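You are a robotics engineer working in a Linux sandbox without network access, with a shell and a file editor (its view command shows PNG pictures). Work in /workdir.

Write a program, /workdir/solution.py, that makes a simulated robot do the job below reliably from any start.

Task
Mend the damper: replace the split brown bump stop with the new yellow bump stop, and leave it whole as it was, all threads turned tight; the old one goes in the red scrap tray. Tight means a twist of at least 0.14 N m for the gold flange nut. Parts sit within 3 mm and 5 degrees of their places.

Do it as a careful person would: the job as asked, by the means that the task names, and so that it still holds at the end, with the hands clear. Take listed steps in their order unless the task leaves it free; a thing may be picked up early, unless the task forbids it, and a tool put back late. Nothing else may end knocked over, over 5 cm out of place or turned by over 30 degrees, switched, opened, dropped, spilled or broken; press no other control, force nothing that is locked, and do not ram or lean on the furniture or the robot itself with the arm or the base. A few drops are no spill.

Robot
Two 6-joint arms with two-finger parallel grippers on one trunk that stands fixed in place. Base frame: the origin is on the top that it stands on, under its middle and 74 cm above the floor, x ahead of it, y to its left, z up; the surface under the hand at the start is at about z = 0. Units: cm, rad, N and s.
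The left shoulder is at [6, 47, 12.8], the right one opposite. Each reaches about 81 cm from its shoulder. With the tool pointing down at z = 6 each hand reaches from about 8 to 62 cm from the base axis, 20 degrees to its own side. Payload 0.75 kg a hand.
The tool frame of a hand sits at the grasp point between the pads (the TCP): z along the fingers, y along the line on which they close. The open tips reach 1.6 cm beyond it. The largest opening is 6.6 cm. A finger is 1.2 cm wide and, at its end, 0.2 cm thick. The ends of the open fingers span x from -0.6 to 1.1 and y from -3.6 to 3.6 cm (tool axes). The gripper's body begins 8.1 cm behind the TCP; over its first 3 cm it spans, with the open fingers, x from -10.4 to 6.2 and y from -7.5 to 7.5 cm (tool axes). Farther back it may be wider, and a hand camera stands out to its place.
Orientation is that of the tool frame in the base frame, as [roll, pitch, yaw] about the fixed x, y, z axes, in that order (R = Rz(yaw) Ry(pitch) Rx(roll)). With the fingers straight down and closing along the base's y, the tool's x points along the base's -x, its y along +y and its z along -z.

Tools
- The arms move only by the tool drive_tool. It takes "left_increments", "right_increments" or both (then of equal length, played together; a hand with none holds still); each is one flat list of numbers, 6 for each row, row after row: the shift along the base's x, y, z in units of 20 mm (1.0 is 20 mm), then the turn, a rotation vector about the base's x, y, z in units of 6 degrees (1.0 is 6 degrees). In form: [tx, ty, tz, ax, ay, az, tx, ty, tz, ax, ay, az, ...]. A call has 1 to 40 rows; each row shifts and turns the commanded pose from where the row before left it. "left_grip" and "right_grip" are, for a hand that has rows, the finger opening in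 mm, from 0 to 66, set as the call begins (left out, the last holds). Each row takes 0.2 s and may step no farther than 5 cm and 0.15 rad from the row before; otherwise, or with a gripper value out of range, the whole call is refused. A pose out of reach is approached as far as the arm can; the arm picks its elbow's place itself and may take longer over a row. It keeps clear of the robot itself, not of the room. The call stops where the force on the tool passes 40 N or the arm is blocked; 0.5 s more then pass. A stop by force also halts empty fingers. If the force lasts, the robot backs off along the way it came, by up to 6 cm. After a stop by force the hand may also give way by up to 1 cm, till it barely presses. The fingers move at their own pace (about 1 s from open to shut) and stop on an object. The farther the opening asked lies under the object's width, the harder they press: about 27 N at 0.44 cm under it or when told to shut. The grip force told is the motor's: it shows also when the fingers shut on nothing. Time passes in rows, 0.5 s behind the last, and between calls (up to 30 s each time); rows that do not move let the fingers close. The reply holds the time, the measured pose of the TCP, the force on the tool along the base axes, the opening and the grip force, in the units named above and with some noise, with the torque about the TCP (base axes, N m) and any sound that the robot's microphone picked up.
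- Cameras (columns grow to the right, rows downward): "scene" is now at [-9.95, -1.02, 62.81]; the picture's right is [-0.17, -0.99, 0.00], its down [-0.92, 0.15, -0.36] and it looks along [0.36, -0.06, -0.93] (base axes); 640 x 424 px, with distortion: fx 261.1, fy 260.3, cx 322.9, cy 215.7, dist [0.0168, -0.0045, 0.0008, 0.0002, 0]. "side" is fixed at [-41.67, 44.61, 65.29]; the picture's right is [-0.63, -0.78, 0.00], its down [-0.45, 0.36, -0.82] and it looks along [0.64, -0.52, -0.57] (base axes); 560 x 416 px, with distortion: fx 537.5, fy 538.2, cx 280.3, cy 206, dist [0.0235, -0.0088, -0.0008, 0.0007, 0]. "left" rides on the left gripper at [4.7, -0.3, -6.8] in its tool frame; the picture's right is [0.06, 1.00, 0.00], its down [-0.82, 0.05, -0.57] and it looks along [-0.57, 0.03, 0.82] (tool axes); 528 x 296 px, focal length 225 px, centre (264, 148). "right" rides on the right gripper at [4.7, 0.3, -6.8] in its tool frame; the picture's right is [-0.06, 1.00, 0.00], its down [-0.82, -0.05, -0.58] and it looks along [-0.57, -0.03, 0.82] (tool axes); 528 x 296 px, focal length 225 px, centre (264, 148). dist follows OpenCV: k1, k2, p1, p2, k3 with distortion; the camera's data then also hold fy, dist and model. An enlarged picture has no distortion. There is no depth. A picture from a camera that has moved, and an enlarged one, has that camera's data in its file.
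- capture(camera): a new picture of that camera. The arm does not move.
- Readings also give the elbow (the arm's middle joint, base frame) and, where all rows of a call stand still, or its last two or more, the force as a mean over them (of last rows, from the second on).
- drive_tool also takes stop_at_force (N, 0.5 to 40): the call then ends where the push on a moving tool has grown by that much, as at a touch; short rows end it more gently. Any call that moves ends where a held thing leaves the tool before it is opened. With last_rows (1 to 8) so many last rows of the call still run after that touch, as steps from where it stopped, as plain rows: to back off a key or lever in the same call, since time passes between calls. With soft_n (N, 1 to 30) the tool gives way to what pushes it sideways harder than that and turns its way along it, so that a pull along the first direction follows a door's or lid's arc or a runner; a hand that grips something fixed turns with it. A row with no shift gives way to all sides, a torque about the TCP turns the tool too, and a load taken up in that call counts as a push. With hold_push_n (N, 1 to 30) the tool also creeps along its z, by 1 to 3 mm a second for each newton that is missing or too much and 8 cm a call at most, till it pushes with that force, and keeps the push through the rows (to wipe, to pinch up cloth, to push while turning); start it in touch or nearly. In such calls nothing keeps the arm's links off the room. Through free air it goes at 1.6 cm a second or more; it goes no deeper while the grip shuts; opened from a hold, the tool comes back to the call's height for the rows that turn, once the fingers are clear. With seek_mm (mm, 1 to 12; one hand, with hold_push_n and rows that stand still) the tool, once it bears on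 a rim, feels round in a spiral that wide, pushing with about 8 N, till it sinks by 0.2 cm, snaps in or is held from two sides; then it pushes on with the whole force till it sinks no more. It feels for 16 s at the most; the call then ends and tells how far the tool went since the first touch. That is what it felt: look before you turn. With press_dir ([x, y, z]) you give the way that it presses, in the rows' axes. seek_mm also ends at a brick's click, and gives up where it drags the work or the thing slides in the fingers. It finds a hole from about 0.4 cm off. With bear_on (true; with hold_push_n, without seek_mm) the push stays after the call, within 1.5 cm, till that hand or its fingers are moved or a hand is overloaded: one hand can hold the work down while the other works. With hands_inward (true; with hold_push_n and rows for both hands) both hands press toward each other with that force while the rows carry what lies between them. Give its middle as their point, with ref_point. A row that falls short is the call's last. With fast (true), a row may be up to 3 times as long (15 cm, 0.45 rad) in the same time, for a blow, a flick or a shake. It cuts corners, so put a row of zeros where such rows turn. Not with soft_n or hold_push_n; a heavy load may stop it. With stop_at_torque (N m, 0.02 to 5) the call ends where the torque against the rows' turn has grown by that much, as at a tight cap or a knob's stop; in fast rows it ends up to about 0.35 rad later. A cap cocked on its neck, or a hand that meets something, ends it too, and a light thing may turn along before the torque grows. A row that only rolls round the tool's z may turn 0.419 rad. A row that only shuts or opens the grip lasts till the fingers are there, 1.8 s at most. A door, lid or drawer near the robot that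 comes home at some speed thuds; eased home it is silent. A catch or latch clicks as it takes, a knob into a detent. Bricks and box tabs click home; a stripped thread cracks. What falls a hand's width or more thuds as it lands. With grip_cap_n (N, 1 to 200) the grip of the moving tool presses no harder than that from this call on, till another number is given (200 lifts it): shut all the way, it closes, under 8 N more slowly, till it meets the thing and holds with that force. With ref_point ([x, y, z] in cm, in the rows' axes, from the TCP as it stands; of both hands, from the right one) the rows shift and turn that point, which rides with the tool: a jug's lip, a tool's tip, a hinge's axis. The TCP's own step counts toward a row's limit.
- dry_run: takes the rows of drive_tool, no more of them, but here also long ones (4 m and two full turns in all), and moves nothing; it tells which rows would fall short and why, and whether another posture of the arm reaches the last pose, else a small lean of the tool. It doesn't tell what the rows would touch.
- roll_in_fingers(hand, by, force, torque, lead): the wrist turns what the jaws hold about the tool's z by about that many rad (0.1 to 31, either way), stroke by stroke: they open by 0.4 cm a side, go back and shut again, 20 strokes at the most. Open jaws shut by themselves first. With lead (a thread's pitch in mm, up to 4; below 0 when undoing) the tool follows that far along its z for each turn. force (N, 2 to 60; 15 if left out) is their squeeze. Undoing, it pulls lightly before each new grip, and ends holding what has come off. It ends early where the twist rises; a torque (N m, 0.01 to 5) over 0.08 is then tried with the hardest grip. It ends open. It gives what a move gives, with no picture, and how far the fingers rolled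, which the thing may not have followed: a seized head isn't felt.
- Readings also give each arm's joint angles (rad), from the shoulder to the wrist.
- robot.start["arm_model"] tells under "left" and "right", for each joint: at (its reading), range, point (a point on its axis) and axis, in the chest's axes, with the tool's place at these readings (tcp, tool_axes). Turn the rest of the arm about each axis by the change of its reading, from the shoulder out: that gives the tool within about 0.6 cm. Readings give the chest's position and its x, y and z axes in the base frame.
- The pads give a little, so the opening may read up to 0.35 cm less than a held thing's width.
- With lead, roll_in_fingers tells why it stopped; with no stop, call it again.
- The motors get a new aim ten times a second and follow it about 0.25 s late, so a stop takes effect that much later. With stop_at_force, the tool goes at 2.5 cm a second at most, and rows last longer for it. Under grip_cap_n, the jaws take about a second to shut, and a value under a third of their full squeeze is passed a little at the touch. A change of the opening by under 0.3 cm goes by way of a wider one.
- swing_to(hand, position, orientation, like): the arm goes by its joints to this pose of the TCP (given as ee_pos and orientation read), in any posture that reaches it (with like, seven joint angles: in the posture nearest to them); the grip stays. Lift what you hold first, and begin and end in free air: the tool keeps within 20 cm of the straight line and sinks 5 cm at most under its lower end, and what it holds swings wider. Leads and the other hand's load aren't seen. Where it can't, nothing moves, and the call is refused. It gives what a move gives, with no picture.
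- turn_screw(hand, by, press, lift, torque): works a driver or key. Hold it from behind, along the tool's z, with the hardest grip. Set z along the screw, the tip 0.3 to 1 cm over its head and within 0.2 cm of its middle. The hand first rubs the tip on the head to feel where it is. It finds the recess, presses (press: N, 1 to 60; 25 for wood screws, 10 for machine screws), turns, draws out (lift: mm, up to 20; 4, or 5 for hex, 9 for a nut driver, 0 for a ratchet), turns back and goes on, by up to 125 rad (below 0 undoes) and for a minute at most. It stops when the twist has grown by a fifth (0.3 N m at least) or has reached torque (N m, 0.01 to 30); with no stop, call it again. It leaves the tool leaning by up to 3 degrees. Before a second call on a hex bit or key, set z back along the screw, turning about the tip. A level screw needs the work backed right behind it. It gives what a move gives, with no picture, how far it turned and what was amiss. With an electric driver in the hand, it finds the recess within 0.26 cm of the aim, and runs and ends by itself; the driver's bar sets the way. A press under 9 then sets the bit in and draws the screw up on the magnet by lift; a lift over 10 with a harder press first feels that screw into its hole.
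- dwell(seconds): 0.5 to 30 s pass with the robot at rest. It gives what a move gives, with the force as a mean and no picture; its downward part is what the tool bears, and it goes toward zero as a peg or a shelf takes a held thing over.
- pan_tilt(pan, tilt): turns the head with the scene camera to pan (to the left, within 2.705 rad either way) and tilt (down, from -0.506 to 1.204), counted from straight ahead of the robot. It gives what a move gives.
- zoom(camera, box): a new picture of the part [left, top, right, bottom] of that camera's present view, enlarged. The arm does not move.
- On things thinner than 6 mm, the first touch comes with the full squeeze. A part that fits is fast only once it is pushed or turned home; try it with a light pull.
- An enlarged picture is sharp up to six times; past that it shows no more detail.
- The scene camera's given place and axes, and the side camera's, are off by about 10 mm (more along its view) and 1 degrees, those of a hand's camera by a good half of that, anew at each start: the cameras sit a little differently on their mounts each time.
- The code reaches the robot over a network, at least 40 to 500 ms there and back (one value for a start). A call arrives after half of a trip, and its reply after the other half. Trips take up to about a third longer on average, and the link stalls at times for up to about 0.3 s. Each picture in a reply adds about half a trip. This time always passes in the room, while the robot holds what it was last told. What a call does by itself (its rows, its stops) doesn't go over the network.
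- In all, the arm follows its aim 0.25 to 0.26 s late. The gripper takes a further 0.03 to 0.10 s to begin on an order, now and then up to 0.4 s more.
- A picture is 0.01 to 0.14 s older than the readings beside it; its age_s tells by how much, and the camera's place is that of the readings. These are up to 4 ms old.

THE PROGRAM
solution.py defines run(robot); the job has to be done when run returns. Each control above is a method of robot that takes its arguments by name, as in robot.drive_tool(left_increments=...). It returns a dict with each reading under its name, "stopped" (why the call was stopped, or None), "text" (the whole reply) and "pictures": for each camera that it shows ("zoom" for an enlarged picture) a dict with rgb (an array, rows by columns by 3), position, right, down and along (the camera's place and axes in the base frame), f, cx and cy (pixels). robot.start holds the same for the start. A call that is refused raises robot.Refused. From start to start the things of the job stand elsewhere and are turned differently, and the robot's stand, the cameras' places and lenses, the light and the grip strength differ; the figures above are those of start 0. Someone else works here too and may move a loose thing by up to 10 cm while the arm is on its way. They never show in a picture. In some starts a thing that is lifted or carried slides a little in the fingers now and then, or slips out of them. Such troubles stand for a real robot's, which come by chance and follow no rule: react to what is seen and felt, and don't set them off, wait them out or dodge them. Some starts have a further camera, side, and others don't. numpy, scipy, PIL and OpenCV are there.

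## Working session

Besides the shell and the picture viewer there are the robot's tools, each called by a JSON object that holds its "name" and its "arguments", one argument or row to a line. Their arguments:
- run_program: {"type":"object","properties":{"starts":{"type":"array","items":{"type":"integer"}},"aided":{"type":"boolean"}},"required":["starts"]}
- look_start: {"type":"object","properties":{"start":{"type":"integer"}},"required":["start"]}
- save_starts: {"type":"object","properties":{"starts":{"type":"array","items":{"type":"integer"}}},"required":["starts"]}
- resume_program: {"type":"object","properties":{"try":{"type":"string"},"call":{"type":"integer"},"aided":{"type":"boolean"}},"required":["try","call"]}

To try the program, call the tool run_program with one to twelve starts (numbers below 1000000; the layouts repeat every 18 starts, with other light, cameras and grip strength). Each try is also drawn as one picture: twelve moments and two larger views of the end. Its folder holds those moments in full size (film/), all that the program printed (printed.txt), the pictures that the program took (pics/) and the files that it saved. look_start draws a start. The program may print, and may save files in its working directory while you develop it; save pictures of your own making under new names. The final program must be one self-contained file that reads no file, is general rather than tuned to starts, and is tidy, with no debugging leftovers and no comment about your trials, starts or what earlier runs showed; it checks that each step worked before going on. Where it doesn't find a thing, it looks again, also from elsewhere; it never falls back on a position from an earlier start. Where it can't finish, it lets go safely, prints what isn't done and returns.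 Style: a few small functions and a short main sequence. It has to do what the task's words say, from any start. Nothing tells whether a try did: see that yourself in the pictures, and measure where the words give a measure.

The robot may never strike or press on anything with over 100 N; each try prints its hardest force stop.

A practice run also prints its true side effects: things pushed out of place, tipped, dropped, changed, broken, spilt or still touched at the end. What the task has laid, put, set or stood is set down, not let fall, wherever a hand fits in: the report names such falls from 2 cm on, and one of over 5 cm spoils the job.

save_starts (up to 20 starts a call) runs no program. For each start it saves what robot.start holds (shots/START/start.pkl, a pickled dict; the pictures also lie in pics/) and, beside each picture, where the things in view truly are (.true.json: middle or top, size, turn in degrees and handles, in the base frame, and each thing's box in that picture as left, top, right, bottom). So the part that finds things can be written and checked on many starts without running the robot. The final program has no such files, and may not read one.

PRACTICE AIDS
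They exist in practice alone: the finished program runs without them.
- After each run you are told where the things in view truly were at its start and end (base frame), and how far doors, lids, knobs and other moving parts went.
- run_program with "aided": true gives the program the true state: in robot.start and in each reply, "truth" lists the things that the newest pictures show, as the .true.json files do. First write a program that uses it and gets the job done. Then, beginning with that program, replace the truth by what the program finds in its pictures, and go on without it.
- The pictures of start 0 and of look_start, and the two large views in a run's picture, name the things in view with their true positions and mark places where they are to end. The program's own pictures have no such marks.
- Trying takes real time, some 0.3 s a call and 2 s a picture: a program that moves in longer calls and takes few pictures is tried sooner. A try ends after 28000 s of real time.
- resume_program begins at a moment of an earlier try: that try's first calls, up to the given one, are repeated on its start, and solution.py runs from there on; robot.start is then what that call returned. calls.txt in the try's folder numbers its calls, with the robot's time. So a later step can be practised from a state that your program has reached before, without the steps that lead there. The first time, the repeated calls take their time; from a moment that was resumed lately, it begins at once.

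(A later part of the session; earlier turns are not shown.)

```bash
cd /workdir && cat src/a_geometry.py src/b_shapes.py src/c_vision.py
```

```text
"""Replace the bump stop of a damper: take it apart, scrap the old stop, build it up again."""
import cv2
import numpy as np
from scipy.optimize import least_squares
from scipy.spatial.transform import Rotation

# Lengths are in cm. Poses are 4x4 matrices; a part's origin is the middle of its underside.
UP = np.array([0.0, 0.0, 1.0])
inv, norm = np.linalg.inv, np.linalg.norm


def pose(at=(0, 0, 0), turn=(0, 0, 0)):
    out = np.eye(4)
    out[:3, :3], out[:3, 3] = Rotation.from_rotvec(turn).as_matrix(), at
    return out


def spin(degrees):
    return pose(turn=UP * np.radians(degrees))


def rise(height):
    return pose(UP * height)


def carry(frame, points):
    return np.asarray(points) @ frame[:3, :3].T + frame[:3, 3]


def gap(start, goal):
    """Shift and rotation vector, in base axes, that lead from one pose to another."""
    return np.r_[goal[:3, 3] - start[:3, 3], Rotation.from_matrix(goal[:3, :3] @ start[:3, :3].T).as_rotvec()]


def nudged(frame, step):
    out = pose(turn=step[3:]) @ frame if len(step) > 3 else frame.copy()
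    out[:3, 3] = frame[:3, 3] + step[:3]
    return out


def heading(frame):
    return np.degrees(np.arctan2(frame[1, 0], frame[0, 0]))


def slant(frame, up=UP):
    return np.degrees(np.arccos(np.clip(frame[:3, 2] @ up, -1, 1)))


def wrap(angle, period):
    return (angle + period / 2) % period - period / 2


# ---------------------------------------------------------------- shapes
# A shape is a function of the eye's place. It gives convex layers, the nearest first, each as
# (edge lines, body points); a layer's body hides the edges of the layers after it.

TRAY_SIZE, TRAY_RIM, TRAY_FLOOR = (13.0, 17.0), 3.5, 0.4
ROD_TIP = 11.5


def ring(radius, z, middle=(0, 0), start=0, end=360, count=36):
    a = np.radians(np.linspace(start, end, count + 1))
    return np.c_[middle[0] + radius * np.cos(a), middle[1] + radius * np.sin(a), np.full(len(a), z)]


def line(a, b, count=10):
    return np.linspace(a, b, count + 1)


def polygon(corners, count):
    return [line(a, b, count) for a, b in zip(corners, corners[1:])]


def turned(*profile):
    """The body of a round thing, from (radius, z) pairs."""
    return np.vstack([ring(radius, z, count=48) for radius, z in profile])


def outline(body, eye, count=48):
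    """The silhouette of a convex body, as a line that lies on it."""
    sight = body.mean(axis=0) - eye
    axes = np.linalg.svd(sight[None])[2][1:]
    flat = (body - eye) @ axes.T / ((body - eye) @ sight)[:, None] * 1000
    order = cv2.convexHull(flat.astype(np.float32), returnPoints=False)[:, 0]
    order = np.r_[order, order[0]]
    along = np.r_[0, np.cumsum(norm(np.diff(flat[order], axis=0), axis=1))]
    return np.array([np.interp(np.linspace(0, along[-1], count + 1), along, c) for c in body[order].T]).T


def nut_shape(eye):
    corners = ring(0.98, 1.04, count=6)
    return [(polygon(corners, 6) + [ring(0.44, 1.14, count=24)], np.r_[corners, corners - 0.84 * UP]),
            ([ring(1.1, 0.2)], ring(1.1, 0.2))]


def mount_shape(eye):
    angle = np.degrees(np.arcsin(1.5 / 4.5))
    ends = [ring(1.09, 0.8, (0, y), a + angle, a + 180 - angle, 14) for y, a in ((4.5, 0), (-4.5, 180))]
    waist = ring(2.59, 0.8, start=-angle, end=angle, count=1)
    sides = [line(waist[1] * [sx, sy, 1], ends[0][0] * [sx, sy, 1]) for sx in (1, -1) for sy in (1, -1)]
    holes = [ring(0.455, 0.8, (0, y), count=18) for y in (4.5, -4.5)]
    flange = np.vstack(ends + sides)
    return [([ring(1.79, 2.2, count=60), ring(2.39, 2.2, count=48)], np.r_[ring(2.4, 2.2), ring(2.4, 0.8)]),
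            (ends + sides + holes, np.r_[flange, flange - 0.8 * UP])]


def stop_shape(eye):
    lobes = [turned((2.1, 5.5), (2.3, 5.3), (2.3, 3.9), (1.8, 3.2)),
             turned((1.7, 3.0), (2.06, 2.4), (2.06, 2.2), (1.5, 1.7)),
             turned((1.4, 1.6), (1.77, 1.05), (1.77, 0.3), (1.4, 0.0))]
    layers = [([outline(lobe, eye, 72)], lobe) for lobe in lobes]
    if eye[2] < 0:
        return [([ring(0.75, 0.08)], ring(0.75, 0.08))] + layers[::-1]
    return [([ring(0.75, 5.42)], ring(0.75, 5.42))] * int(eye[2] > 6) + layers


def rod_shape(low):
    """What shows of the rod above the height `low`."""
    bodies = [turned((0.38, ROD_TIP), (0.5, ROD_TIP - 0.15), (0.5, max(low, 8.0))), turned((0.7, 8.0), (0.7, low))]
    return lambda eye: [([outline(body, eye, 32)], body) for body in bodies[:1 + (low < 8)]]


def foot_shape(eye):
    corners = [(3.4 * x, 4.6 * y, 0.8) for x, y in ((1, 1), (1, -1), (-1, -1), (-1, 1), (1, 1))]
    return [([], np.r_[ring(2.1, 1.8), ring(2.1, 0.8)]), (polygon(corners, 24), corners)]


def finger_shape(opening):
    layers = []
    for side in (1, -1):
        near, far, back = (np.array([x, side * (opening / 2 + y), 1.6]) for x, y in ((0.77, 0), (-0.2, 0), (0.77, 0.22)))
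        inner, outer = np.array([-0.37, 0.102 * side, -1]), np.array([0.181, 0.475 * side, -1])
        layers.append(([line(near, far, 10), line(far, far + 3 * inner, 20), line(back, back + 2.5 * outer, 16)],
                       np.array([near, far, back, far + 4 * inner, back + 4 * outer])))
    return lambda eye: layers


def stack(*parts):
    """One shape of several (shape, pose) pairs, the topmost first."""
    return lambda eye: [([carry(at, edge) for edge in edges], carry(at, body))
                        for shape, at in parts for edges, body in shape(carry(inv(at), eye))]



def blank(shape):
    """A shape that only hides what is behind it."""
    return lambda eye: [([], body) for _, body in shape(eye)]


def bodies(shape, at):
    return [carry(at, body) for _, body in shape(np.array([5.0, 0.0, 30.0]))]

# ---------------------------------------------------------------- seeing

class View:
    """A picture and its camera; `screens` are bodies (base frame) that stand before everything else."""

    def __init__(self, picture, correction=np.eye(4), screens=()):
        self.rgb, self.screens = picture["rgb"], list(screens)
        camera = pose(picture["position"])
        camera[:3, :3] = Rotation.from_matrix(np.c_[picture["right"], picture["down"], picture["along"]]).as_matrix()
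        self.camera = camera @ correction
        self.eye = self.camera[:3, 3]
        self.focal = np.array([picture["f"], picture.get("fy", picture["f"])])
        self.middle = np.array([picture["cx"], picture["cy"]]) - 0.5
        self.size = np.array(self.rgb.shape[1::-1])
        self.tone = np.sqrt(self.rgb.astype(np.float32) / max(np.percentile(self.rgb, 90), 1.0)).astype(np.float32)

    def pixel(self, points):
        local = carry(inv(self.camera), points)
        return local[..., :2] / np.maximum(local[..., 2:], 0.1) * self.focal + self.middle

    def ray(self, pixel):
        return self.camera[:3, :3] @ np.r_[(np.asarray(pixel) - self.middle) / self.focal, 1]

    def on_level(self, pixel, z):
        ray = self.ray(pixel)
        return self.eye + ray * (z - self.eye[2]) / ray[2]

    def covers(self, body):
        mask = np.zeros(self.size[::-1], np.uint8)
        cv2.fillConvexPoly(mask, cv2.convexHull(np.round(self.pixel(body)).astype(np.int32)), 1)
        return cv2.dilate(mask, np.ones((5, 5)))

    def edges(self, shape, at):
        """The shape's edge points that are in sight, with their pixels and normals in the picture."""
        hidden = sum((self.covers(body) for body in self.screens), np.zeros(self.size[::-1], np.uint8))
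        points, ways = [np.zeros((0, 3))], [np.zeros((0, 2))]
        for lines, body in shape(carry(inv(at), self.eye)):
            for edge in lines:
                ends = self.pixel(carry(at, edge))
                uv = np.round((ends[1:] + ends[:-1]) / 2).astype(int)
                seen = np.all((uv > 2) & (uv < self.size - 3), axis=1)
                seen[seen] = hidden[uv[seen, 1], uv[seen, 0]] == 0
                points.append(((edge[1:] + edge[:-1]) / 2)[seen])
                ways.append(np.diff(ends, axis=0)[seen])
            hidden |= self.covers(carry(at, body))
        points, ways = np.vstack(points), np.vstack(ways)
        return points, self.pixel(carry(at, points)), ways[:, ::-1] * [1, -1] / (norm(ways, axis=1)[:, None] + 1e-9)


def edge_maps(view):
    """For eight directions, how clearly an edge with that normal lies near each pixel (0 to 1)."""
    tone = cv2.GaussianBlur(view.tone, (0, 0), 1.3)
    gx, gy = (cv2.Sobel(tone, -1, *d) / 8 for d in ((1, 0), (0, 1)))
    across = [norm(gx * np.cos(a) + gy * np.sin(a), axis=2) for a in np.arange(8) * np.pi / 8]
    clear = [np.clip((across[k] - 1.5 * across[k - 4]) / 0.04, 0, 1).astype(np.float32) for k in range(8)]
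    return np.array([cv2.blur(cv2.dilate(c, np.ones((3, 3))), (3, 3)) for c in clear])


def match(view, shape, guesses, reach):
    """Slide each guessed pose across the picture by up to `reach` cm; gives the best one."""
    maps, best = edge_maps(view), (-1, guesses[0])
    for at in guesses:
        points, uv, normals = view.edges(shape, at)
        if len(points) < 20:
            continue
        depth = carry(inv(view.camera) @ at, points)[:, 2].mean()
        steps = np.arange(-(reach * view.focal[0] / depth // 2), reach * view.focal[0] / depth / 2 + 1).astype(int) * 2
        way = np.round(np.arctan2(normals[:, 1], normals[:, 0]) * 8 / np.pi).astype(int) % 8
        u, v = (np.clip(np.round(uv[:, k, None]).astype(int) + steps, 0, view.size[k] - 1) for k in (0, 1))
        score = maps[way[:, None, None], v[:, :, None], u[:, None, :]].mean(axis=0)
        row, column = np.unravel_index(score.argmax(), score.shape)
        if score.max() > best[0]:
            best = score.max(), nudged(at, view.camera[:3, :2] @ (steps[[column, row]] * depth / view.focal))
    return best[1]


def refine(view, shape, at, tilt, turn):
    """Draw the shape onto the picture's edges; `tilt` and `turn` (degrees) say how far it may rotate.

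    Gives the pose and the share of the shape's edges that the picture bears out."""
    tone, first, support = cv2.GaussianBlur(view.tone, (0, 0), 0.9), at, 0.0
    stiffness = 2 / np.radians([tilt, tilt, turn])
    for radius in (9, 9, 6, 6, 4, 3, 3):
        points, uv, normals = view.edges(shape, at)
        if len(points) < 20:
            return at, 0.0
        offsets = np.arange(-radius - 0.75, radius + 0.8, 0.25)
        probes = (uv[:, None] + offsets[None, :, None] * normals[:, None]).astype(np.float32)
        profile = cv2.remap(tone, probes, None, cv2.INTER_CUBIC, borderMode=cv2.BORDER_REPLICATE)
        contrast, offsets = norm(profile[:, 6:] - profile[:, :-6], axis=2), offsets[3:-3]
        peak = np.argmax(contrast * np.exp(-0.7 * (offsets / radius) ** 2), axis=1)
        found, strength = uv + offsets[peak, None] * normals, contrast[np.arange(len(peak)), peak]
        weight = np.clip(strength / 0.08, 0, 1)

        def misfit(step):
            moved = nudged(at, step)
            miss = weight * np.sum((view.pixel(carry(moved, points)) - found) * normals, axis=1)
            soft = miss / np.sqrt(1 + np.abs(miss) / (radius / 8))
            return np.r_[soft, stiffness * (first[:3, :3].T @ gap(first, moved)[3:])]

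        at = nudged(at, least_squares(misfit, np.zeros(6), method="lm", max_nfev=40).x)
        support = np.mean((np.abs(offsets[peak]) <= 1.25) & (strength > 0.025))
    return at, support


def locate(view, shape, guess, reach, depth=0.0, turns=(0,), tilt=1.0, turn=10.0):
    """Pose and support of a shape that is within `reach` across and `depth` along the line of sight."""
    sight = guess[:3, 3] - view.eye
    depths = np.arange(-(depth // (0.04 * norm(sight))), depth / (0.04 * norm(sight)) + 0.01) * 0.04
    leans = np.radians([-3.5, 0, 3.5]) if tilt > 3 else [0]
    guesses = [nudged(guess, np.r_[sight * d, x, y, 0]) @ spin(a)
               for d in depths for a in turns for x in leans for y in leans]
    return refine(view, shape, match(view, shape, guesses, reach), tilt, turn)



def frame_for(view, point, radius):
    """The box of a picture that shows everything within `radius` of a point."""
    half = radius * view.focal[0] / max(carry(inv(view.camera), point)[2], 1.0) * view.size / view.size[1]
    half = np.clip(half, view.size / 12, view.size / 2)
    middle = np.clip(view.pixel(point), half, view.size - half)
    return [int(round(b)) for b in np.r_[middle - half, middle + half]]
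```

```bash
cd /workdir && cat src/d_hand.py src/e_find.py
```

```text
# ---------------------------------------------------------------- the head and the hands

DOWN = pose(turn=(0, np.pi, 0))     # the tool on an upright part, closing along the part's y
TIPS = 1.6                          # how far the fingertips reach beyond the TCP
WRIST = 2.9                         # the wrist's usable turn, either way
CLEAR = ROD_TIP + 3                 # the height at which things pass over the damper
WIDE = 66
HAND_BOXES = np.array([[(-1.5, -4.6, -0.7), (1.3, 4.6, TIPS)], [(-2.5, -6.0, -3.5), (1.8, 6.0, -0.7)],
                       [(-3.5, -7.5, -8.1), (2.6, 7.5, -3.5)], [(2.6, -2.0, -8.1), (6.5, 2.0, -5.8)],
                       [(-10.4, -7.5, -25.0), (6.2, 7.5, -8.1)]])


class Trouble(Exception):
    """A step that did not work."""


class Head:
    def __init__(self, robot):
        self.robot, self.plain, self.correction = robot, robot.start["pictures"]["scene"], np.eye(4)

    def look(self, point, radius):
        """An enlarged picture of what lies within `radius` of a point."""
        box = frame_for(View(self.plain, self.correction), point, radius)
        return View(self.robot.zoom(camera="scene", box=box)["pictures"]["zoom"], self.correction)

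    def calibrate(self, seen, true):
        """Turn the camera so that a point that it saw at one place comes to lie at the true one."""
        seen, true = (carry(inv(View(self.plain).camera), point) for point in (seen, true))
        self.correction = pose(turn=np.cross(seen, true) / norm(seen) / norm(true))


class Hand:
    def __init__(self, robot, side):
        self.robot, self.side, self.reply = robot, side, robot.start
        self.shoulder = np.array([6.0, 47.0 if side == "left" else -47.0, 12.8])
        self.home = pose((22, self.shoulder[1] * 0.64, 26)) @ DOWN
        self.plain = robot.start["pictures"][side]
        self.mounting = inv(self.tool) @ View(self.plain).camera
        self.correction = np.eye(4)         # from the camera's given place to its true one
        self.aim = DOWN                     # the orientation last commanded
        self.load, self.held = None, None   # the part in the fingers, and its pose in the tool frame

    def reading(self, name):
        return np.array(self.reply[f"{self.side}_{name}"])

    @property
    def tool(self):
        return pose(self.reading("ee_pos"), Rotation.from_euler("xyz", self.reading("orientation")).as_rotvec())

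    @property
    def wrist(self):
        return self.reading("joint angles")[-1]

    @property
    def twist(self):
        """The clockwise torque that the fingers put on what they hold."""
        return -self.reading("moment") @ self.tool[:3, 2]

    def holds(self, part):
        return -0.45 < self.reading("opening") - part.width < 0.35 and self.reading("gripper_force") > 5

    def reaches(self, tool):
        return 28 < norm(carry(tool, -20.6 * UP) - self.shoulder) < 59

    def drive(self, step=(0, 0, 0), pace=2.0, swing=0.13, rest=0, grip=None, **options):
        """Shift and turn the commanded pose, by `pace` cm and `swing` rad a row, then stand for `rest` rows."""
        step = np.r_[step, np.zeros(6 - len(step))]
        count = int(np.clip(np.ceil(max(norm(step[:3]) / pace, norm(step[3:]) / swing)), 1, 40 - rest))
        row = np.r_[step[:3] / 2, np.degrees(step[3:]) / 6] / count
        options[f"{self.side}_increments"] = row.tolist() * count + [0.0] * 6 * rest
        if grip is not None:
            options[f"{self.side}_grip"] = grip
        self.reply = self.robot.drive_tool(**options)
        self.aim = self.tool if self.reply["stopped"] else nudged(self.aim, step)
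        if self.load and not self.holds(self.load):
            part, self.load = self.load, None
            raise Trouble(f"the {part.name} slipped out of the fingers")
        return self.reply["stopped"]

    def roll(self, angle, swing=0.4, **options):
        """Turn about the fingers' own axis; a positive angle is clockwise from behind the hand."""
        return self.drive(np.r_[0, 0, 0, self.aim[:3, 2] * angle], swing=swing, **options)

    def press(self, way, force=5, seconds=2.0, step=(0, 0, 0), **options):
        """Creep the given way till the tool pushes with `force`; gives how far it went."""
        before = self.tool[:3, 3]
        self.drive(step, rest=int(seconds * 5) - 1, hold_push_n=force, press_dir=way.tolist(), **options)
        return (self.tool[:3, 3] - before) @ way

    def move(self, goal, within=0.8, pace=2.0):
        """Go to a pose, correcting for the sag and friction of the joints."""
        turn = wrap(self.wrist + gap(self.tool, goal)[3:] @ self.tool[:3, 2], 2 * np.pi) - self.wrist
        if abs(turn) > 1.5:
            self.roll(turn)
        for _ in range(7):
            miss = gap(self.tool, goal)
            if norm(miss[:3] * [1, 1, 0.6]) < within and norm(miss[3:]) < 0.008 + within / 20:
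                return
            if self.drive(miss, pace):
                raise Trouble(f"the {self.side} hand was {self.reply['stopped']}")
        if norm(gap(self.tool, goal)[:3]) > 2:
            raise Trouble(f"the {self.side} hand cannot get there")

    def travel(self, goal, within=0.8):
        """Go to a pose by way of the free air over the damper."""
        height = CLEAR + max(TIPS, self.load.hold if self.load else 0)
        if norm(gap(self.tool, goal)[:2]) > 2:
            for at in (self.tool, goal):
                if at[2, 3] < height - 1:
                    self.move(nudged(at, UP * (height - at[2, 3])), 1.0)
        self.move(goal, within)

    def close_on(self, part, at):
        self.drive(rest=4, grip=0)
        if not self.holds(part):
            raise Trouble(f"the fingers missed the {part.name}")
        self.load, self.held = part, inv(self.tool) @ at

    def open(self, millimetres=WIDE):
        self.load = None
        self.drive(rest=4, grip=min(millimetres, WIDE))

    def look(self, point, radius, past_load=True):
        """An enlarged picture of what lies within `radius` of a point."""
        view = View(self.plain)
        view.camera = self.tool @ self.mounting @ self.correction
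        picture = self.robot.zoom(camera=self.side, box=frame_for(view, point, radius))["pictures"]["zoom"]
        screens = bodies(finger_shape(float(self.reading("opening"))), self.tool)
        if self.load and past_load:
            screens += bodies(self.load.shape, self.tool @ self.held)
        return View(picture, self.correction, screens)

    def check_load(self):
        """See how the part now sits in the fingers."""
        part, guess = self.load, self.tool @ self.held
        view = self.look(part.middle(guess), part.span + 1.5, past_load=False)
        self.held = inv(self.tool) @ part.sight(view, guess, reach=min(part.height / 2, 1.5), tilt=part.height)

    def calibrate(self):
        """Find where the camera really sits, from how the fingers appear in it."""
        for shift in (0, -6, 6):
            self.travel(nudged(self.home, np.array([shift, 0, 0])), 2)
            view = View(self.robot.zoom(camera=self.side, box=[114, 60, 414, 228])["pictures"]["zoom"])
            shape = finger_shape(float(self.reading("opening")))
            fingers, support = locate(view, shape, self.tool, 2.2, 2.0, tilt=0.6, turn=0.6)
            if support > 0.8:
                self.correction = inv(view.camera) @ self.tool @ inv(fingers) @ view.camera
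                return
        raise Trouble(f"the {self.side} camera does not show its fingers")


def clearance(tool, points):
    """How far the open hand at this pose stays from some points."""
    local = carry(inv(tool), points)[:, None]
    return norm(np.maximum(np.maximum(HAND_BOXES[:, 0] - local, local - HAND_BOXES[:, 1]), 0), axis=2).min()


# ---------------------------------------------------------------- finding things on the bench

CELL = 0.25
GRID = np.mgrid[-12:48:CELL, -48:48:CELL].transpose(1, 2, 0)
HUES = {"red": (0, 14, 0.3), "brown": (23, 11, 0.4), "yellow": (48, 16, 0.7)}     # hue, spread, least brightness


def colour_maps(view, z):
    """The picture laid out on the level z, as a mask for each colour and one for the bare bench."""
    pixels = view.pixel(np.dstack([GRID, np.full(GRID.shape[:2], z)])).astype(np.float32)
    rgb = cv2.remap(cv2.GaussianBlur(view.rgb, (0, 0), 0.8), pixels, None, cv2.INTER_LINEAR).astype(np.float32)
    hue, saturation, value = cv2.split(cv2.cvtColor(rgb, cv2.COLOR_RGB2HSV))
    blueness = (rgb[..., 2] - rgb[..., 0]) / (rgb[..., 2] + rgb[..., 0] + 10)
    blue = blueness >= min(0.08, blueness.max())
    blueness, value = blueness / max(np.median(blueness[blue]), 0.08), value / max(np.median(value[blue]), 1)
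    maps = {name: (abs(wrap(hue - middle, 360)) < spread) & (saturation > 0.4) & (value > darkest)
            for name, (middle, spread, darkest) in HUES.items()}
    maps["pale"] = (blueness < 0.35) & (saturation < 0.45) & (value > 0.75)
    maps["bench"] = (blueness > 0.35) & (value > 0.4)
    return maps


def share(mask, outer, inner=0.0):
    """For each cell, the share of the ring around it that the mask fills."""
    distance = norm(np.mgrid[-outer:outer + CELL / 2:CELL, -outer:outer + CELL / 2:CELL], axis=0)
    kernel = ((distance >= inner) & (distance <= outer)).astype(np.float32)
    return cv2.filter2D(mask.astype(np.float32), -1, kernel / kernel.sum(), borderType=cv2.BORDER_CONSTANT)


def spots(view, colour, z, radius, span):
    """Patches of a colour and radius with bare bench beyond `span` around them, the clearest first."""
    maps = colour_maps(view, z)
    around = share(maps["bench"] | maps["red"], span + 2.5, span + 0.5)
    score = share(maps[colour], radius) * around * (around > 0.4)
    peaks = np.argwhere((score > 0.12) & (score == cv2.dilate(score, np.ones((17, 17)))))
    found = []
    for cell in sorted(map(tuple, peaks), key=lambda cell: -score[cell]):
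        if all(norm(GRID[cell] - other[:2]) > 2 for other in found):
            found.append(np.r_[GRID[cell], z])
    return found[:4]


def red_tray(view):
    """The corners of the tray's rim, if enough of it is in sight."""
    red = cv2.morphologyEx(colour_maps(view, TRAY_RIM)["red"].astype(np.uint8), cv2.MORPH_OPEN, np.ones((3, 3)))
    for contour in sorted(cv2.findContours(red, cv2.RETR_EXTERNAL, cv2.CHAIN_APPROX_NONE)[0], key=len, reverse=True):
        box = cv2.minAreaRect(GRID[contour[:, 0, 1], contour[:, 0, 0]].astype(np.float32))
        if np.all(np.abs(np.sort(box[1]) - TRAY_SIZE) < 3):
            return np.c_[cv2.boxPoints(box), np.full(4, TRAY_RIM)]
    return None
```

```bash
cd /workdir && cat src/f_parts.py src/g_job.py; cat dev/trace.py dev/build.sh
```

```text
# ---------------------------------------------------------------- the damper and its parts

SURE = 0.6      # the share of a shape's edges that a picture has to bear out


class Part:
    """A part of the damper: how it looks, where it sits on the rod and how the fingers take it."""

    def __init__(self, name, shape, colour, *, seat, height, span, width, hold, period):
        self.name, self.shape, self.colour = name, shape, colour
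        self.seat, self.height, self.span = seat, height, span      # span: its largest radius
        self.width, self.hold = width, hold     # the opening on it, and the TCP's height over its underside
        self.period = period                    # the turn after which it looks the same; 0 if it is round
        self.place = rise(seat)                 # its pose on the damper
        self.at = None                          # its pose where it was last seen on the bench

    def middle(self, at):
        return carry(at, UP * self.height / 2)

    def fit(self, view, guess, reach, tilt=1.5, any_turn=False):
        turns = np.arange(-self.period / 2, self.period / 2, 10) if any_turn and self.period else (0,)
        return locate(view, self.shape, guess, reach, min(reach, 1.5), turns, tilt, 10 if self.period else 0.1)

    def sight(self, view, guess, reach, **options):
        at, support = self.fit(view, guess, reach, **options)
        if support < SURE:
            raise Trouble(f"the {self.name} is not where it should be")
        return at


class Damper:
    """The stand and the parts on it, the topmost first. Each hand has its own idea of where it is."""

    def __init__(self, parts):
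        self.parts, self.frames = list(parts), {}

    def shape(self, without=None):
        layers = [(blank(part.shape) if part is without or part.shape is nut_shape else part.shape, part.place)
                  for part in self.parts]
        top = max([part.seat + part.height for part in self.parts], default=1.8)
        rod = [(rod_shape(top), np.eye(4))] if top < ROD_TIP - 0.5 else []
        return stack(*rod, *layers, (foot_shape, np.eye(4)))

    def sight(self, hand, reach=0.8, tilt=1.5, without=None):
        """Look where the damper stands; gives the picture."""
        frame, shape = self.frames[hand], self.shape(without)
        view = hand.look(carry(frame, UP * 7), 5.5 + reach)
        if reach > 2:
            frame, reach, tilt = locate(view, shape, frame, reach, 2.0)[0], 1.2, 6
        frame, support = locate(view, shape, frame, reach, reach / 2, (-5, 0, 5) if tilt > 3 else (0,), tilt, 2 * tilt)
        if support < SURE:
            raise Trouble(f"the {hand.side} hand does not see the damper")
        self.frames[hand] = frame
        return view

    def inspect(self, hand, part):
        """Measure how high and how turned the topmost part sits on the rod."""
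        view, frame = self.sight(hand, without=part), self.frames[hand]
        at = inv(frame) @ part.sight(view, frame @ part.place, reach=0.6, tilt=0.4, any_turn=part.period < 90)
        eye, middle = carry(inv(frame), view.eye), part.middle(at)
        on_axis = eye - (middle - eye) * (eye[:2] @ (middle - eye)[:2]) / norm((middle - eye)[:2]) ** 2
        part.place = rise(on_axis[2] - part.height / 2) @ spin(heading(at))
        return part.place[2, 3]


# ---------------------------------------------------------------- the job

PITCH = 0.15            # of the rod's thread
ON_TIP = 11.35          # the height of the nut when it lies free on the rod's tip
TIGHT, FIRM = 0.15, 0.18    # the least twist (N m) that is accepted, and the twist aimed at
MIDDLE = np.array([18.0, 0.0, 0.0])
POLE = np.vstack([ring(5, 9, count=12)] + [ring(2.5, z, (2 - z / 4.5, 0), count=8) for z in range(12, 36, 3)])


class Job:
    def __init__(self, robot):
        self.head, self.left, self.right = Head(robot), Hand(robot, "left"), Hand(robot, "right")
        stop = dict(seat=1.8, height=5.5, span=2.3, width=4.6, hold=4.7, period=0)
        self.old = Part("brown stop", stop_shape, "brown", **stop)
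        self.new = Part("yellow stop", stop_shape, "yellow", **stop)
        self.mount = Part("mount", mount_shape, "pale", seat=8.0, height=2.4, span=5.6, width=4.8, hold=2.6, period=180)
        self.nut = Part("nut", nut_shape, "yellow", seat=10.4, height=1.1, span=1.1, width=1.7, hold=1.95, period=60)
        self.damper = Damper([self.nut, self.mount, self.old])
        self.level = {}     # for each hand, the bench's tilt and height as its readings have them
        self.tray = None

    # ---- looking around

    def eyes(self):
        """Cameras to search with: the head's first, then each hand's from several places."""
        yield self.head
        for hand in (self.right, self.left):
            hand.travel(hand.home, 2)
        yield self.head
        for hand in (self.right, self.left):
            for x, y in ((20, 0.2), (28, 0.5), (10, 0.5), (26, 0.05)):
                hand.travel(pose((x, y * hand.shoulder[1], 27)) @ DOWN, 2)
                yield hand
            hand.travel(hand.home, 2)

    def search(self, name, colour, z, radius, span, fit):
        """Look for a patch of colour whose close-up bears out a shape; `fit` gives pose and support."""
        for eye in self.eyes():
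            for spot in spots(eye.look(MIDDLE, 32), colour, z, radius, span):
                at, support = fit(eye.look(spot, span + 4), spot)
                if support > SURE:
                    return at
        raise Trouble(f"the {name} is nowhere to be seen")

    def find_damper(self):
        def fit(view, spot):
            at, support = locate(view, self.damper.shape(), pose(spot * [1, 1, 0]), 3, 0, range(-90, 90, 15), 2)
            return pose(view.on_level(view.pixel(at[:3, 3]), 0)) @ spin(heading(at)), support

        seen = self.search("damper", "pale", 5, 4, 7.5, fit)
        self.damper.frames[self.right] = seen
        self.meet_damper(self.right, rise(22) @ DOWN)
        true = self.damper.frames[self.right]
        self.head.calibrate(carry(seen, UP * 9), carry(true, UP * 9))
        self.damper.frames[self.left] = pose(carry(true, UP * 9) * [1, 1, 0]) @ spin(heading(true))

    def meet_damper(self, hand, lookout):
        """A hand's first sight of the damper, which also shows how far its readings are off the level."""
        for reach in (5, 2.5):
            hand.travel(self.damper.frames[hand] @ lookout, 0.5)
            self.damper.sight(hand, reach)
        frame = self.damper.frames[hand]
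        self.level[hand] = frame @ spin(-heading(frame))
        self.level[hand][:2, 3] = 0

    def on_bench(self, hand, point):
        return nudged(self.level[hand], point * [1, 1, 0])

    def find(self, hand, part):
        def fit(view, spot):
            at, support = part.fit(view, pose(spot * [1, 1, 0]), 2.5, any_turn=True)
            return self.on_bench(hand, view.on_level(view.pixel(at[:3, 3]), 0)) @ spin(heading(at)), support

        part.at = self.search(part.name, part.colour, part.height * 0.6, part.width / 2, part.span + 1, fit)

    def find_tray(self):
        for eye in self.eyes():
            corners = red_tray(eye.look(MIDDLE, 32))
            if corners is not None:
                self.tray = corners
                return corners.mean(axis=0)
        raise Trouble("the red tray is nowhere to be seen")

    def free_spot(self, hand):
        """A place on the bench with room for the hand, near the damper."""
        bare = cv2.medianBlur(colour_maps(self.head.look(MIDDLE, 32), 0)["bench"].astype(np.uint8), 3)
        room = cv2.distanceTransform(bare, cv2.DIST_L2, 3) * CELL
        damper, shoulder, pole = (norm(GRID - point[:2], axis=2)
                                  for point in (self.damper.frames[hand][:3, 3], hand.shoulder, np.zeros(2)))
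        allowed = (damper > 16) & (pole > 18) & (shoulder > 22) & (shoulder < 46) & (GRID[..., 0] > 4)
        cell = np.unravel_index(np.argmax(np.where(allowed, np.minimum(room, 10) - 0.2 * damper, -np.inf)), room.shape)
        return self.on_bench(hand, np.r_[GRID[cell], 0])

    # ---- taking and setting down

    def choose_grasp(self, hand, part, at):
        """The tool's pose on a part: as straight as its reach and the things around allow."""
        around = [POLE] if part in self.damper.parts else [POLE] + bodies(self.damper.shape(), self.damper.frames[hand])
        around = np.vstack(around + polygon(np.r_[self.tray, self.tray[:1]], 8))

        def cost(grasp):
            tool = at @ grasp
            lifted = nudged(tool, UP * (CLEAR - at[2, 3]))
            awkward = slant(tool @ DOWN, at[:3, 2]) + 0.1 * abs(heading(tool @ DOWN))
            return awkward + 30 * max(0, 2 - clearance(tool, around)) + 1000 * (not hand.reaches(lifted))

        return min((spin(yaw) @ rise(part.hold) @ pose(turn=(0, -np.radians(lean), 0)) @ DOWN
                    for yaw in range(0, 360, part.period or 15) for lean in (0, 10, 20, 30)), key=cost)

    def take_off(self, hand, part):
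        """Draw a part off the rod."""
        damper = self.damper
        grasp = part.place @ self.choose_grasp(hand, part, damper.frames.get(hand) @ part.place)
        lookout = grasp @ rise(-19 + grasp[2, 3])
        if hand not in self.level:
            self.meet_damper(hand, lookout)
        hand.open()
        hand.travel(damper.frames[hand] @ lookout, 0.5)
        for back, reach in ((5, 1.8), (2, 1.0), (0, 1.0)):
            damper.sight(hand, reach)
            hand.move(damper.frames[hand] @ grasp @ rise(-back), 0.15 + back / 15, pace=1)
        hand.close_on(part, damper.frames[hand] @ part.place)
        damper.parts.remove(part)
        hand.drive(UP * (CLEAR - 1 - part.seat), pace=0.5, soft_n=2)

    def fetch(self, hand, part):
        """Pick a part up from the bench."""
        if part.at is None:
            self.find(hand, part)
        hand.open(part.width * 10 + 20)
        hand.travel(part.at @ self.choose_grasp(hand, part, part.at) @ rise(-9), 0.5)
        part.at = part.sight(hand.look(part.middle(part.at), part.span + 4), part.at, reach=3, any_turn=True)
        grasp = self.choose_grasp(hand, part, part.at)
        for back in (4.5, 1.5):
            hand.move(part.at @ grasp @ rise(-back), 0.3, pace=1.5)
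            part.at = part.sight(hand.look(part.middle(part.at), part.span + 2), part.at, reach=1)
        hand.move(part.at @ grasp, 0.12, pace=1)
        hand.close_on(part, part.at)
        part.at = None

    def set_down(self, hand, spot):
        """Lower the held part till it rests at a pose, let go, and see that it stands."""
        part = hand.load
        hand.travel(nudged(spot, UP * 3) @ inv(hand.held), 0.5)
        hand.check_load()
        for _ in range(6):
            if hand.press(-UP) < 0.1:
                break
        if (hand.tool @ hand.held)[2, 3] > spot[2, 3] + 2:
            raise Trouble(f"something is in the way of the {part.name}")
        at = hand.tool @ hand.held
        hand.open(part.width * 10 + 14)
        hand.drive(hand.tool[:3, 2] * -5)
        part.at = part.sight(hand.look(part.middle(at), part.span + 2.5), at, reach=1.5)

    def put_on(self, hand, part):
        """Thread the held part onto the rod and lower it as far as it goes."""
        damper, end = self.damper, ON_TIP if part is self.nut else part.seat
        hand.travel(damper.frames[hand] @ rise(CLEAR + part.hold) @ DOWN, 0.5)
        hand.check_load()
        damper.sight(hand, 1.8, tilt=2.5)
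        if part is self.nut:
            hand.roll(-WRIST - hand.wrist)

        def place():
            return inv(damper.frames[hand]) @ hand.tool @ hand.held

        yaw = heading(place()) - (wrap(heading(place()), 180) if part is self.mount else 0)

        def centred(height):
            return damper.frames[hand] @ rise(height) @ spin(yaw) @ inv(hand.held)

        for _ in range(4):
            hand.move(centred(ROD_TIP + 0.7), 0.1, pace=1)
            damper.sight(hand, tilt=1)
            if norm(place()[:2, 3]) < 0.13:
                break
        stalls = 0
        while stalls < 3:
            sunk = hand.press(-UP, 6, 1.6, gap(hand.tool, centred(place()[2, 3])))
            if sunk < 0.3 and place()[2, 3] > end + 0.35:
                hand.check_load()
            if sunk < 0.3 and place()[2, 3] > end + 0.35:
                stalls += 1
                hand.press(-UP, 6, 4, seek_mm=3)
            damper.sight(hand, tilt=0.5)
            if sunk < 0.1 and place()[2, 3] < end + 0.35:
                part.place = rise(place()[2, 3]) @ spin(heading(place()))
                return
        raise Trouble(f"the {part.name} does not go onto the rod")

    # ---- the nut

    def grip_nut(self, way):
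        """Take the nut on the rod by its flats, with the wrist wound back for a stroke (1 tightens, -1 undoes)."""
        hand, nut = self.right, self.nut
        hand.open(28)
        for looks in range(5):
            at = self.damper.frames[hand] @ nut.place
            now = heading(inv(at) @ hand.tool @ DOWN)
            yaw = way * 60 * ((way * now + np.degrees(WRIST + way * hand.wrist) + 4) // 60)
            goal = at @ spin(yaw) @ rise(nut.hold) @ DOWN
            if looks and norm(gap(hand.tool, goal)[:3] * [1, 1, 0.7]) < 0.15 and abs(now - yaw) < 3:
                break
            if abs(now - yaw) > 10:
                hand.roll(np.radians(now - yaw))
            hand.move(goal, 0.1, pace=1)
            self.damper.inspect(hand, nut)
        hand.drive(rest=4, grip=0)
        if not hand.holds(nut):
            raise Trouble("the fingers missed the nut")
        return nut.place[2, 3]

    def stroke(self, way, **options):
        """Turn the gripped nut as far as the wrist goes; tells whether it was stopped."""
        hand, before = self.right, self.right.wrist
        stopped = hand.roll(way * WRIST - before, **options)
        angle = hand.wrist - before
        height = np.clip(self.nut.place[2, 3] - PITCH * angle / 2 / np.pi, self.nut.seat, ON_TIP)
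        self.nut.place = rise(height) @ spin(heading(self.nut.place) - np.degrees(angle))
        return stopped

    def over_nut(self):
        hand, damper = self.right, self.damper
        hand.open(28)
        for height in (7, 3):
            hand.travel(damper.frames[hand] @ rise(self.nut.place[2, 3] + self.nut.hold + height) @ DOWN, 0.3)
            damper.sight(hand, 1.8)
        damper.inspect(hand, self.nut)

    def unscrew(self):
        hand, nut = self.right, self.nut
        self.over_nut()
        for _ in range(14):
            self.grip_nut(-1)
            self.stroke(-1)
            if nut.place[2, 3] > ON_TIP - 0.1 and hand.holds(nut):
                held = inv(hand.tool) @ self.damper.frames[hand] @ nut.place
                if hand.press(UP) > 0.7:
                    hand.load, hand.held = nut, rise(nut.hold) @ DOWN
                    self.damper.parts.remove(nut)
                    return
        raise Trouble("the nut does not come off")

    def start_nut(self):
        """Give the nut on the rod's tip its first turn, and feel that the thread has caught."""
        hand = self.right
        self.stroke(1, hold_push_n=3, press_dir=[0, 0, -1])
        if hand.press(UP, seconds=1.6) > 0.6:
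            raise Trouble("the nut has not caught the thread")

    def tighten(self):
        hand, nut, idle = self.right, self.nut, [0.03]
        for _ in range(16):
            height = self.grip_nut(1)
            if not self.stroke(1, stop_at_torque=0.07):
                hand.drive(rest=3)
                idle.append(hand.twist)
            elif nut.place[2, 3] > nut.seat + 0.2:
                self.stroke(-1)
            else:
                peak = 0
                while peak < FIRM and hand.wrist < WRIST and hand.holds(nut):
                    hand.roll(0.04, rest=4)
                    peak = max(peak, hand.twist - np.median(idle))
                if peak >= TIGHT:
                    return
        raise Trouble("the nut does not get tight")

    # ---- the steps

    def begin(self):
        for hand in (self.left, self.right):
            hand.calibrate()
        self.find_damper()
        self.find_tray()

    def remove_nut(self):
        self.unscrew()
        self.set_down(self.right, self.free_spot(self.right))

    def remove_mount(self):
        self.take_off(self.right, self.mount)
        self.set_down(self.right, self.free_spot(self.right))

    def scrap_old(self):
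        hand = self.left
        self.right.travel(self.right.home, 2)
        self.take_off(hand, self.old)
        spot = nudged(self.on_bench(hand, self.find_tray()), UP * TRAY_FLOOR)
        self.set_down(hand, spot @ spin(heading(hand.tool @ hand.held)))
        hand.travel(hand.home, 2)

    def refit(self, part):
        hand = self.right
        self.fetch(hand, part)
        self.put_on(hand, part)
        if part is self.nut:
            self.start_nut()
        self.damper.parts.insert(0, part)
        hand.open(part.width * 10 + 14)
        if part is not self.nut:
            hand.move(self.damper.frames[hand] @ rise(CLEAR) @ DOWN, 0.5, pace=1)
            if abs(self.damper.inspect(hand, part) - part.seat) > 0.3:
                raise Trouble(f"the {part.name} is not on its seat")
            part.place = rise(part.seat)

    def finish(self):
        self.tighten()
        self.right.open(28)
        self.right.drive(UP * 5)
        self.right.travel(self.right.home, 2)


def run(robot):
    job = Job(robot)
    job.begin()
    job.remove_nut()
    job.remove_mount()
    job.scrap_old()
    for part in (job.new, job.mount, job.nut):
        job.refit(part)
    job.finish()

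# ---- dev tracing: wraps the finished classes
import pickle, time, traceback
np.set_printoptions(precision=2, suppress=True, linewidth=200)
def deg(g): return np.r_[g[:3], np.degrees(g[3:])]
_S = dict(n=0, k=0, t=0, truth={}, job=None)
class _Robot:
    def __init__(self, robot): self._r, self.start, self.Refused = robot, robot.start, robot.Refused; self.note(robot.start)
    def note(self, r):
        _S['t'] = r.get('time', _S['t'])
        for t in r.get('truth', []) or []: _S['truth'][t['name']] = t
        if r.get('stopped'): log('STOP', r['stopped'][:110])
        for l in r.get('text', '').split('\n'):
            if 'sound' in l or 'heard' in l: log('SOUND', l)
    def __getattr__(self, k):
        f = getattr(self._r, k)
        def call(**a):
            r = f(**a); _S['n'] += 1; self.note(r); return r
        return call
_log = open('trace.txt', 'w', buffering=1)
def log(*a): print(f"[{_S['n']} {_S['t']:.0f}s]", *a, file=_log)
def tr(): return {k.split()[-3 if 'bump' in k else -1]: (t['centre'], t['yaw'], t['tilt']) for k, t in _S['truth'].items() if any(w in k for w in ('nut', 'mount', 'bump'))}
_locate = locate
def locate(view, shape, guess, reach, *a, **k):
    at, s = _locate(view, shape, guess, reach, *a, **k); _S['k'] += 1
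    im = view.rgb[:, :, ::-1].copy()
    for u in view.edges(shape, at)[1]: cv2.circle(im, tuple((u * 16).astype(int)), 12, (255, 0, 255), -1, shift=4)
    cv2.putText(im, f"{_S['k']} {s:.2f}", (4, im.shape[0] - 6), 0, .6, (255, 255, 255), 2); cv2.imwrite(f"fit_{_S['k']:03d}.jpg", im)
    log(f"   fit{_S['k']} {getattr(shape, '__name__', '')[:5]} {s:.2f}", deg(gap(guess, at))); return at, s
def _wrap(cls, name, after=None):
    f = getattr(cls, name)
    def g(self, *a, **k):
        what = ' '.join(getattr(x, 'name', None) or getattr(x, 'side', None) or '' for x in a)
        if after is None: log('>', name, what)
        try: r = f(self, *a, **k)
        except Trouble as e: log('TROUBLE in', name, what, e); raise
        if after: log('  ', name, what, *after(self, r, *a))
        return r
    setattr(cls, name, g)
for _n in [n for n in vars(Job) if callable(getattr(Job, n)) and n[0] != '_' and n not in ('eyes', 'on_bench', 'choose_grasp', 'grip_nut', 'stroke', 'free_spot')]: _wrap(Job, _n)
_wrap(Job, 'grip_nut', lambda s, r, w: (round(r, 2), round(heading(s.nut.place)), 'open', s.right.reading('opening'), s.right.reading('gripper_force'), 'q7', s.right.wrist, tr().get('nut', '')))
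_wrap(Job, 'stroke', lambda s, r, w: (round(s.right.twist, 3), s.right.reading('wrist_force'), 'open', s.right.reading('opening')))
_wrap(Job, 'choose_grasp', lambda s, r, h, p, at: (deg(gap(DOWN, at @ r)),))
_wrap(Job, 'free_spot', lambda s, r, h: (r[:3, 3],))
_wrap(Hand, 'press', lambda s, r, *a: (round(r, 2), 'z', s.tool[2, 3], s.reading('wrist_force'), *((deg(gap(np.eye(4), inv(_S['job'].damper.frames[s]) @ s.tool @ s.held)),) if s.load else ())))
_wrap(Hand, 'check_load', lambda s, r: (deg(gap(np.eye(4), DOWN @ s.held)),))
_wrap(Hand, 'close_on', lambda s, r, *a: (s.reading('opening'), s.reading('gripper_force'), deg(gap(np.eye(4), DOWN @ s.held))))
_wrap(Damper, 'inspect', lambda s, r, h, p: (round(r, 2), round(heading(p.place), 1)))
_roll = Hand.roll
def _r(self, angle, **k):
    r = _roll(self, angle, **k)
    if 0 < angle < .1: log('   step', self.wrist, round(self.twist, 3), self.reading('opening'))
    return r
Hand.roll = _r
_init = Job.__init__
def _i(self, robot): _init(self, robot); _S['job'] = self
Job.__init__ = _i
_run = run
def run(robot):
    try: _run(_Robot(robot))
    except Trouble as e: print('TROUBLE', e, _S['n'])
    except Exception: log(traceback.format_exc()); print(traceback.format_exc()[-400:])
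#!/bin/bash
# build.sh [extra files] : concatenates src parts (+ experiment) into solution.py
cd /workdir; cat src/[a-y]_*.py "$@" > solution.py; python3 -m py_compile solution.py && cp solution.py dev/sol.py
```

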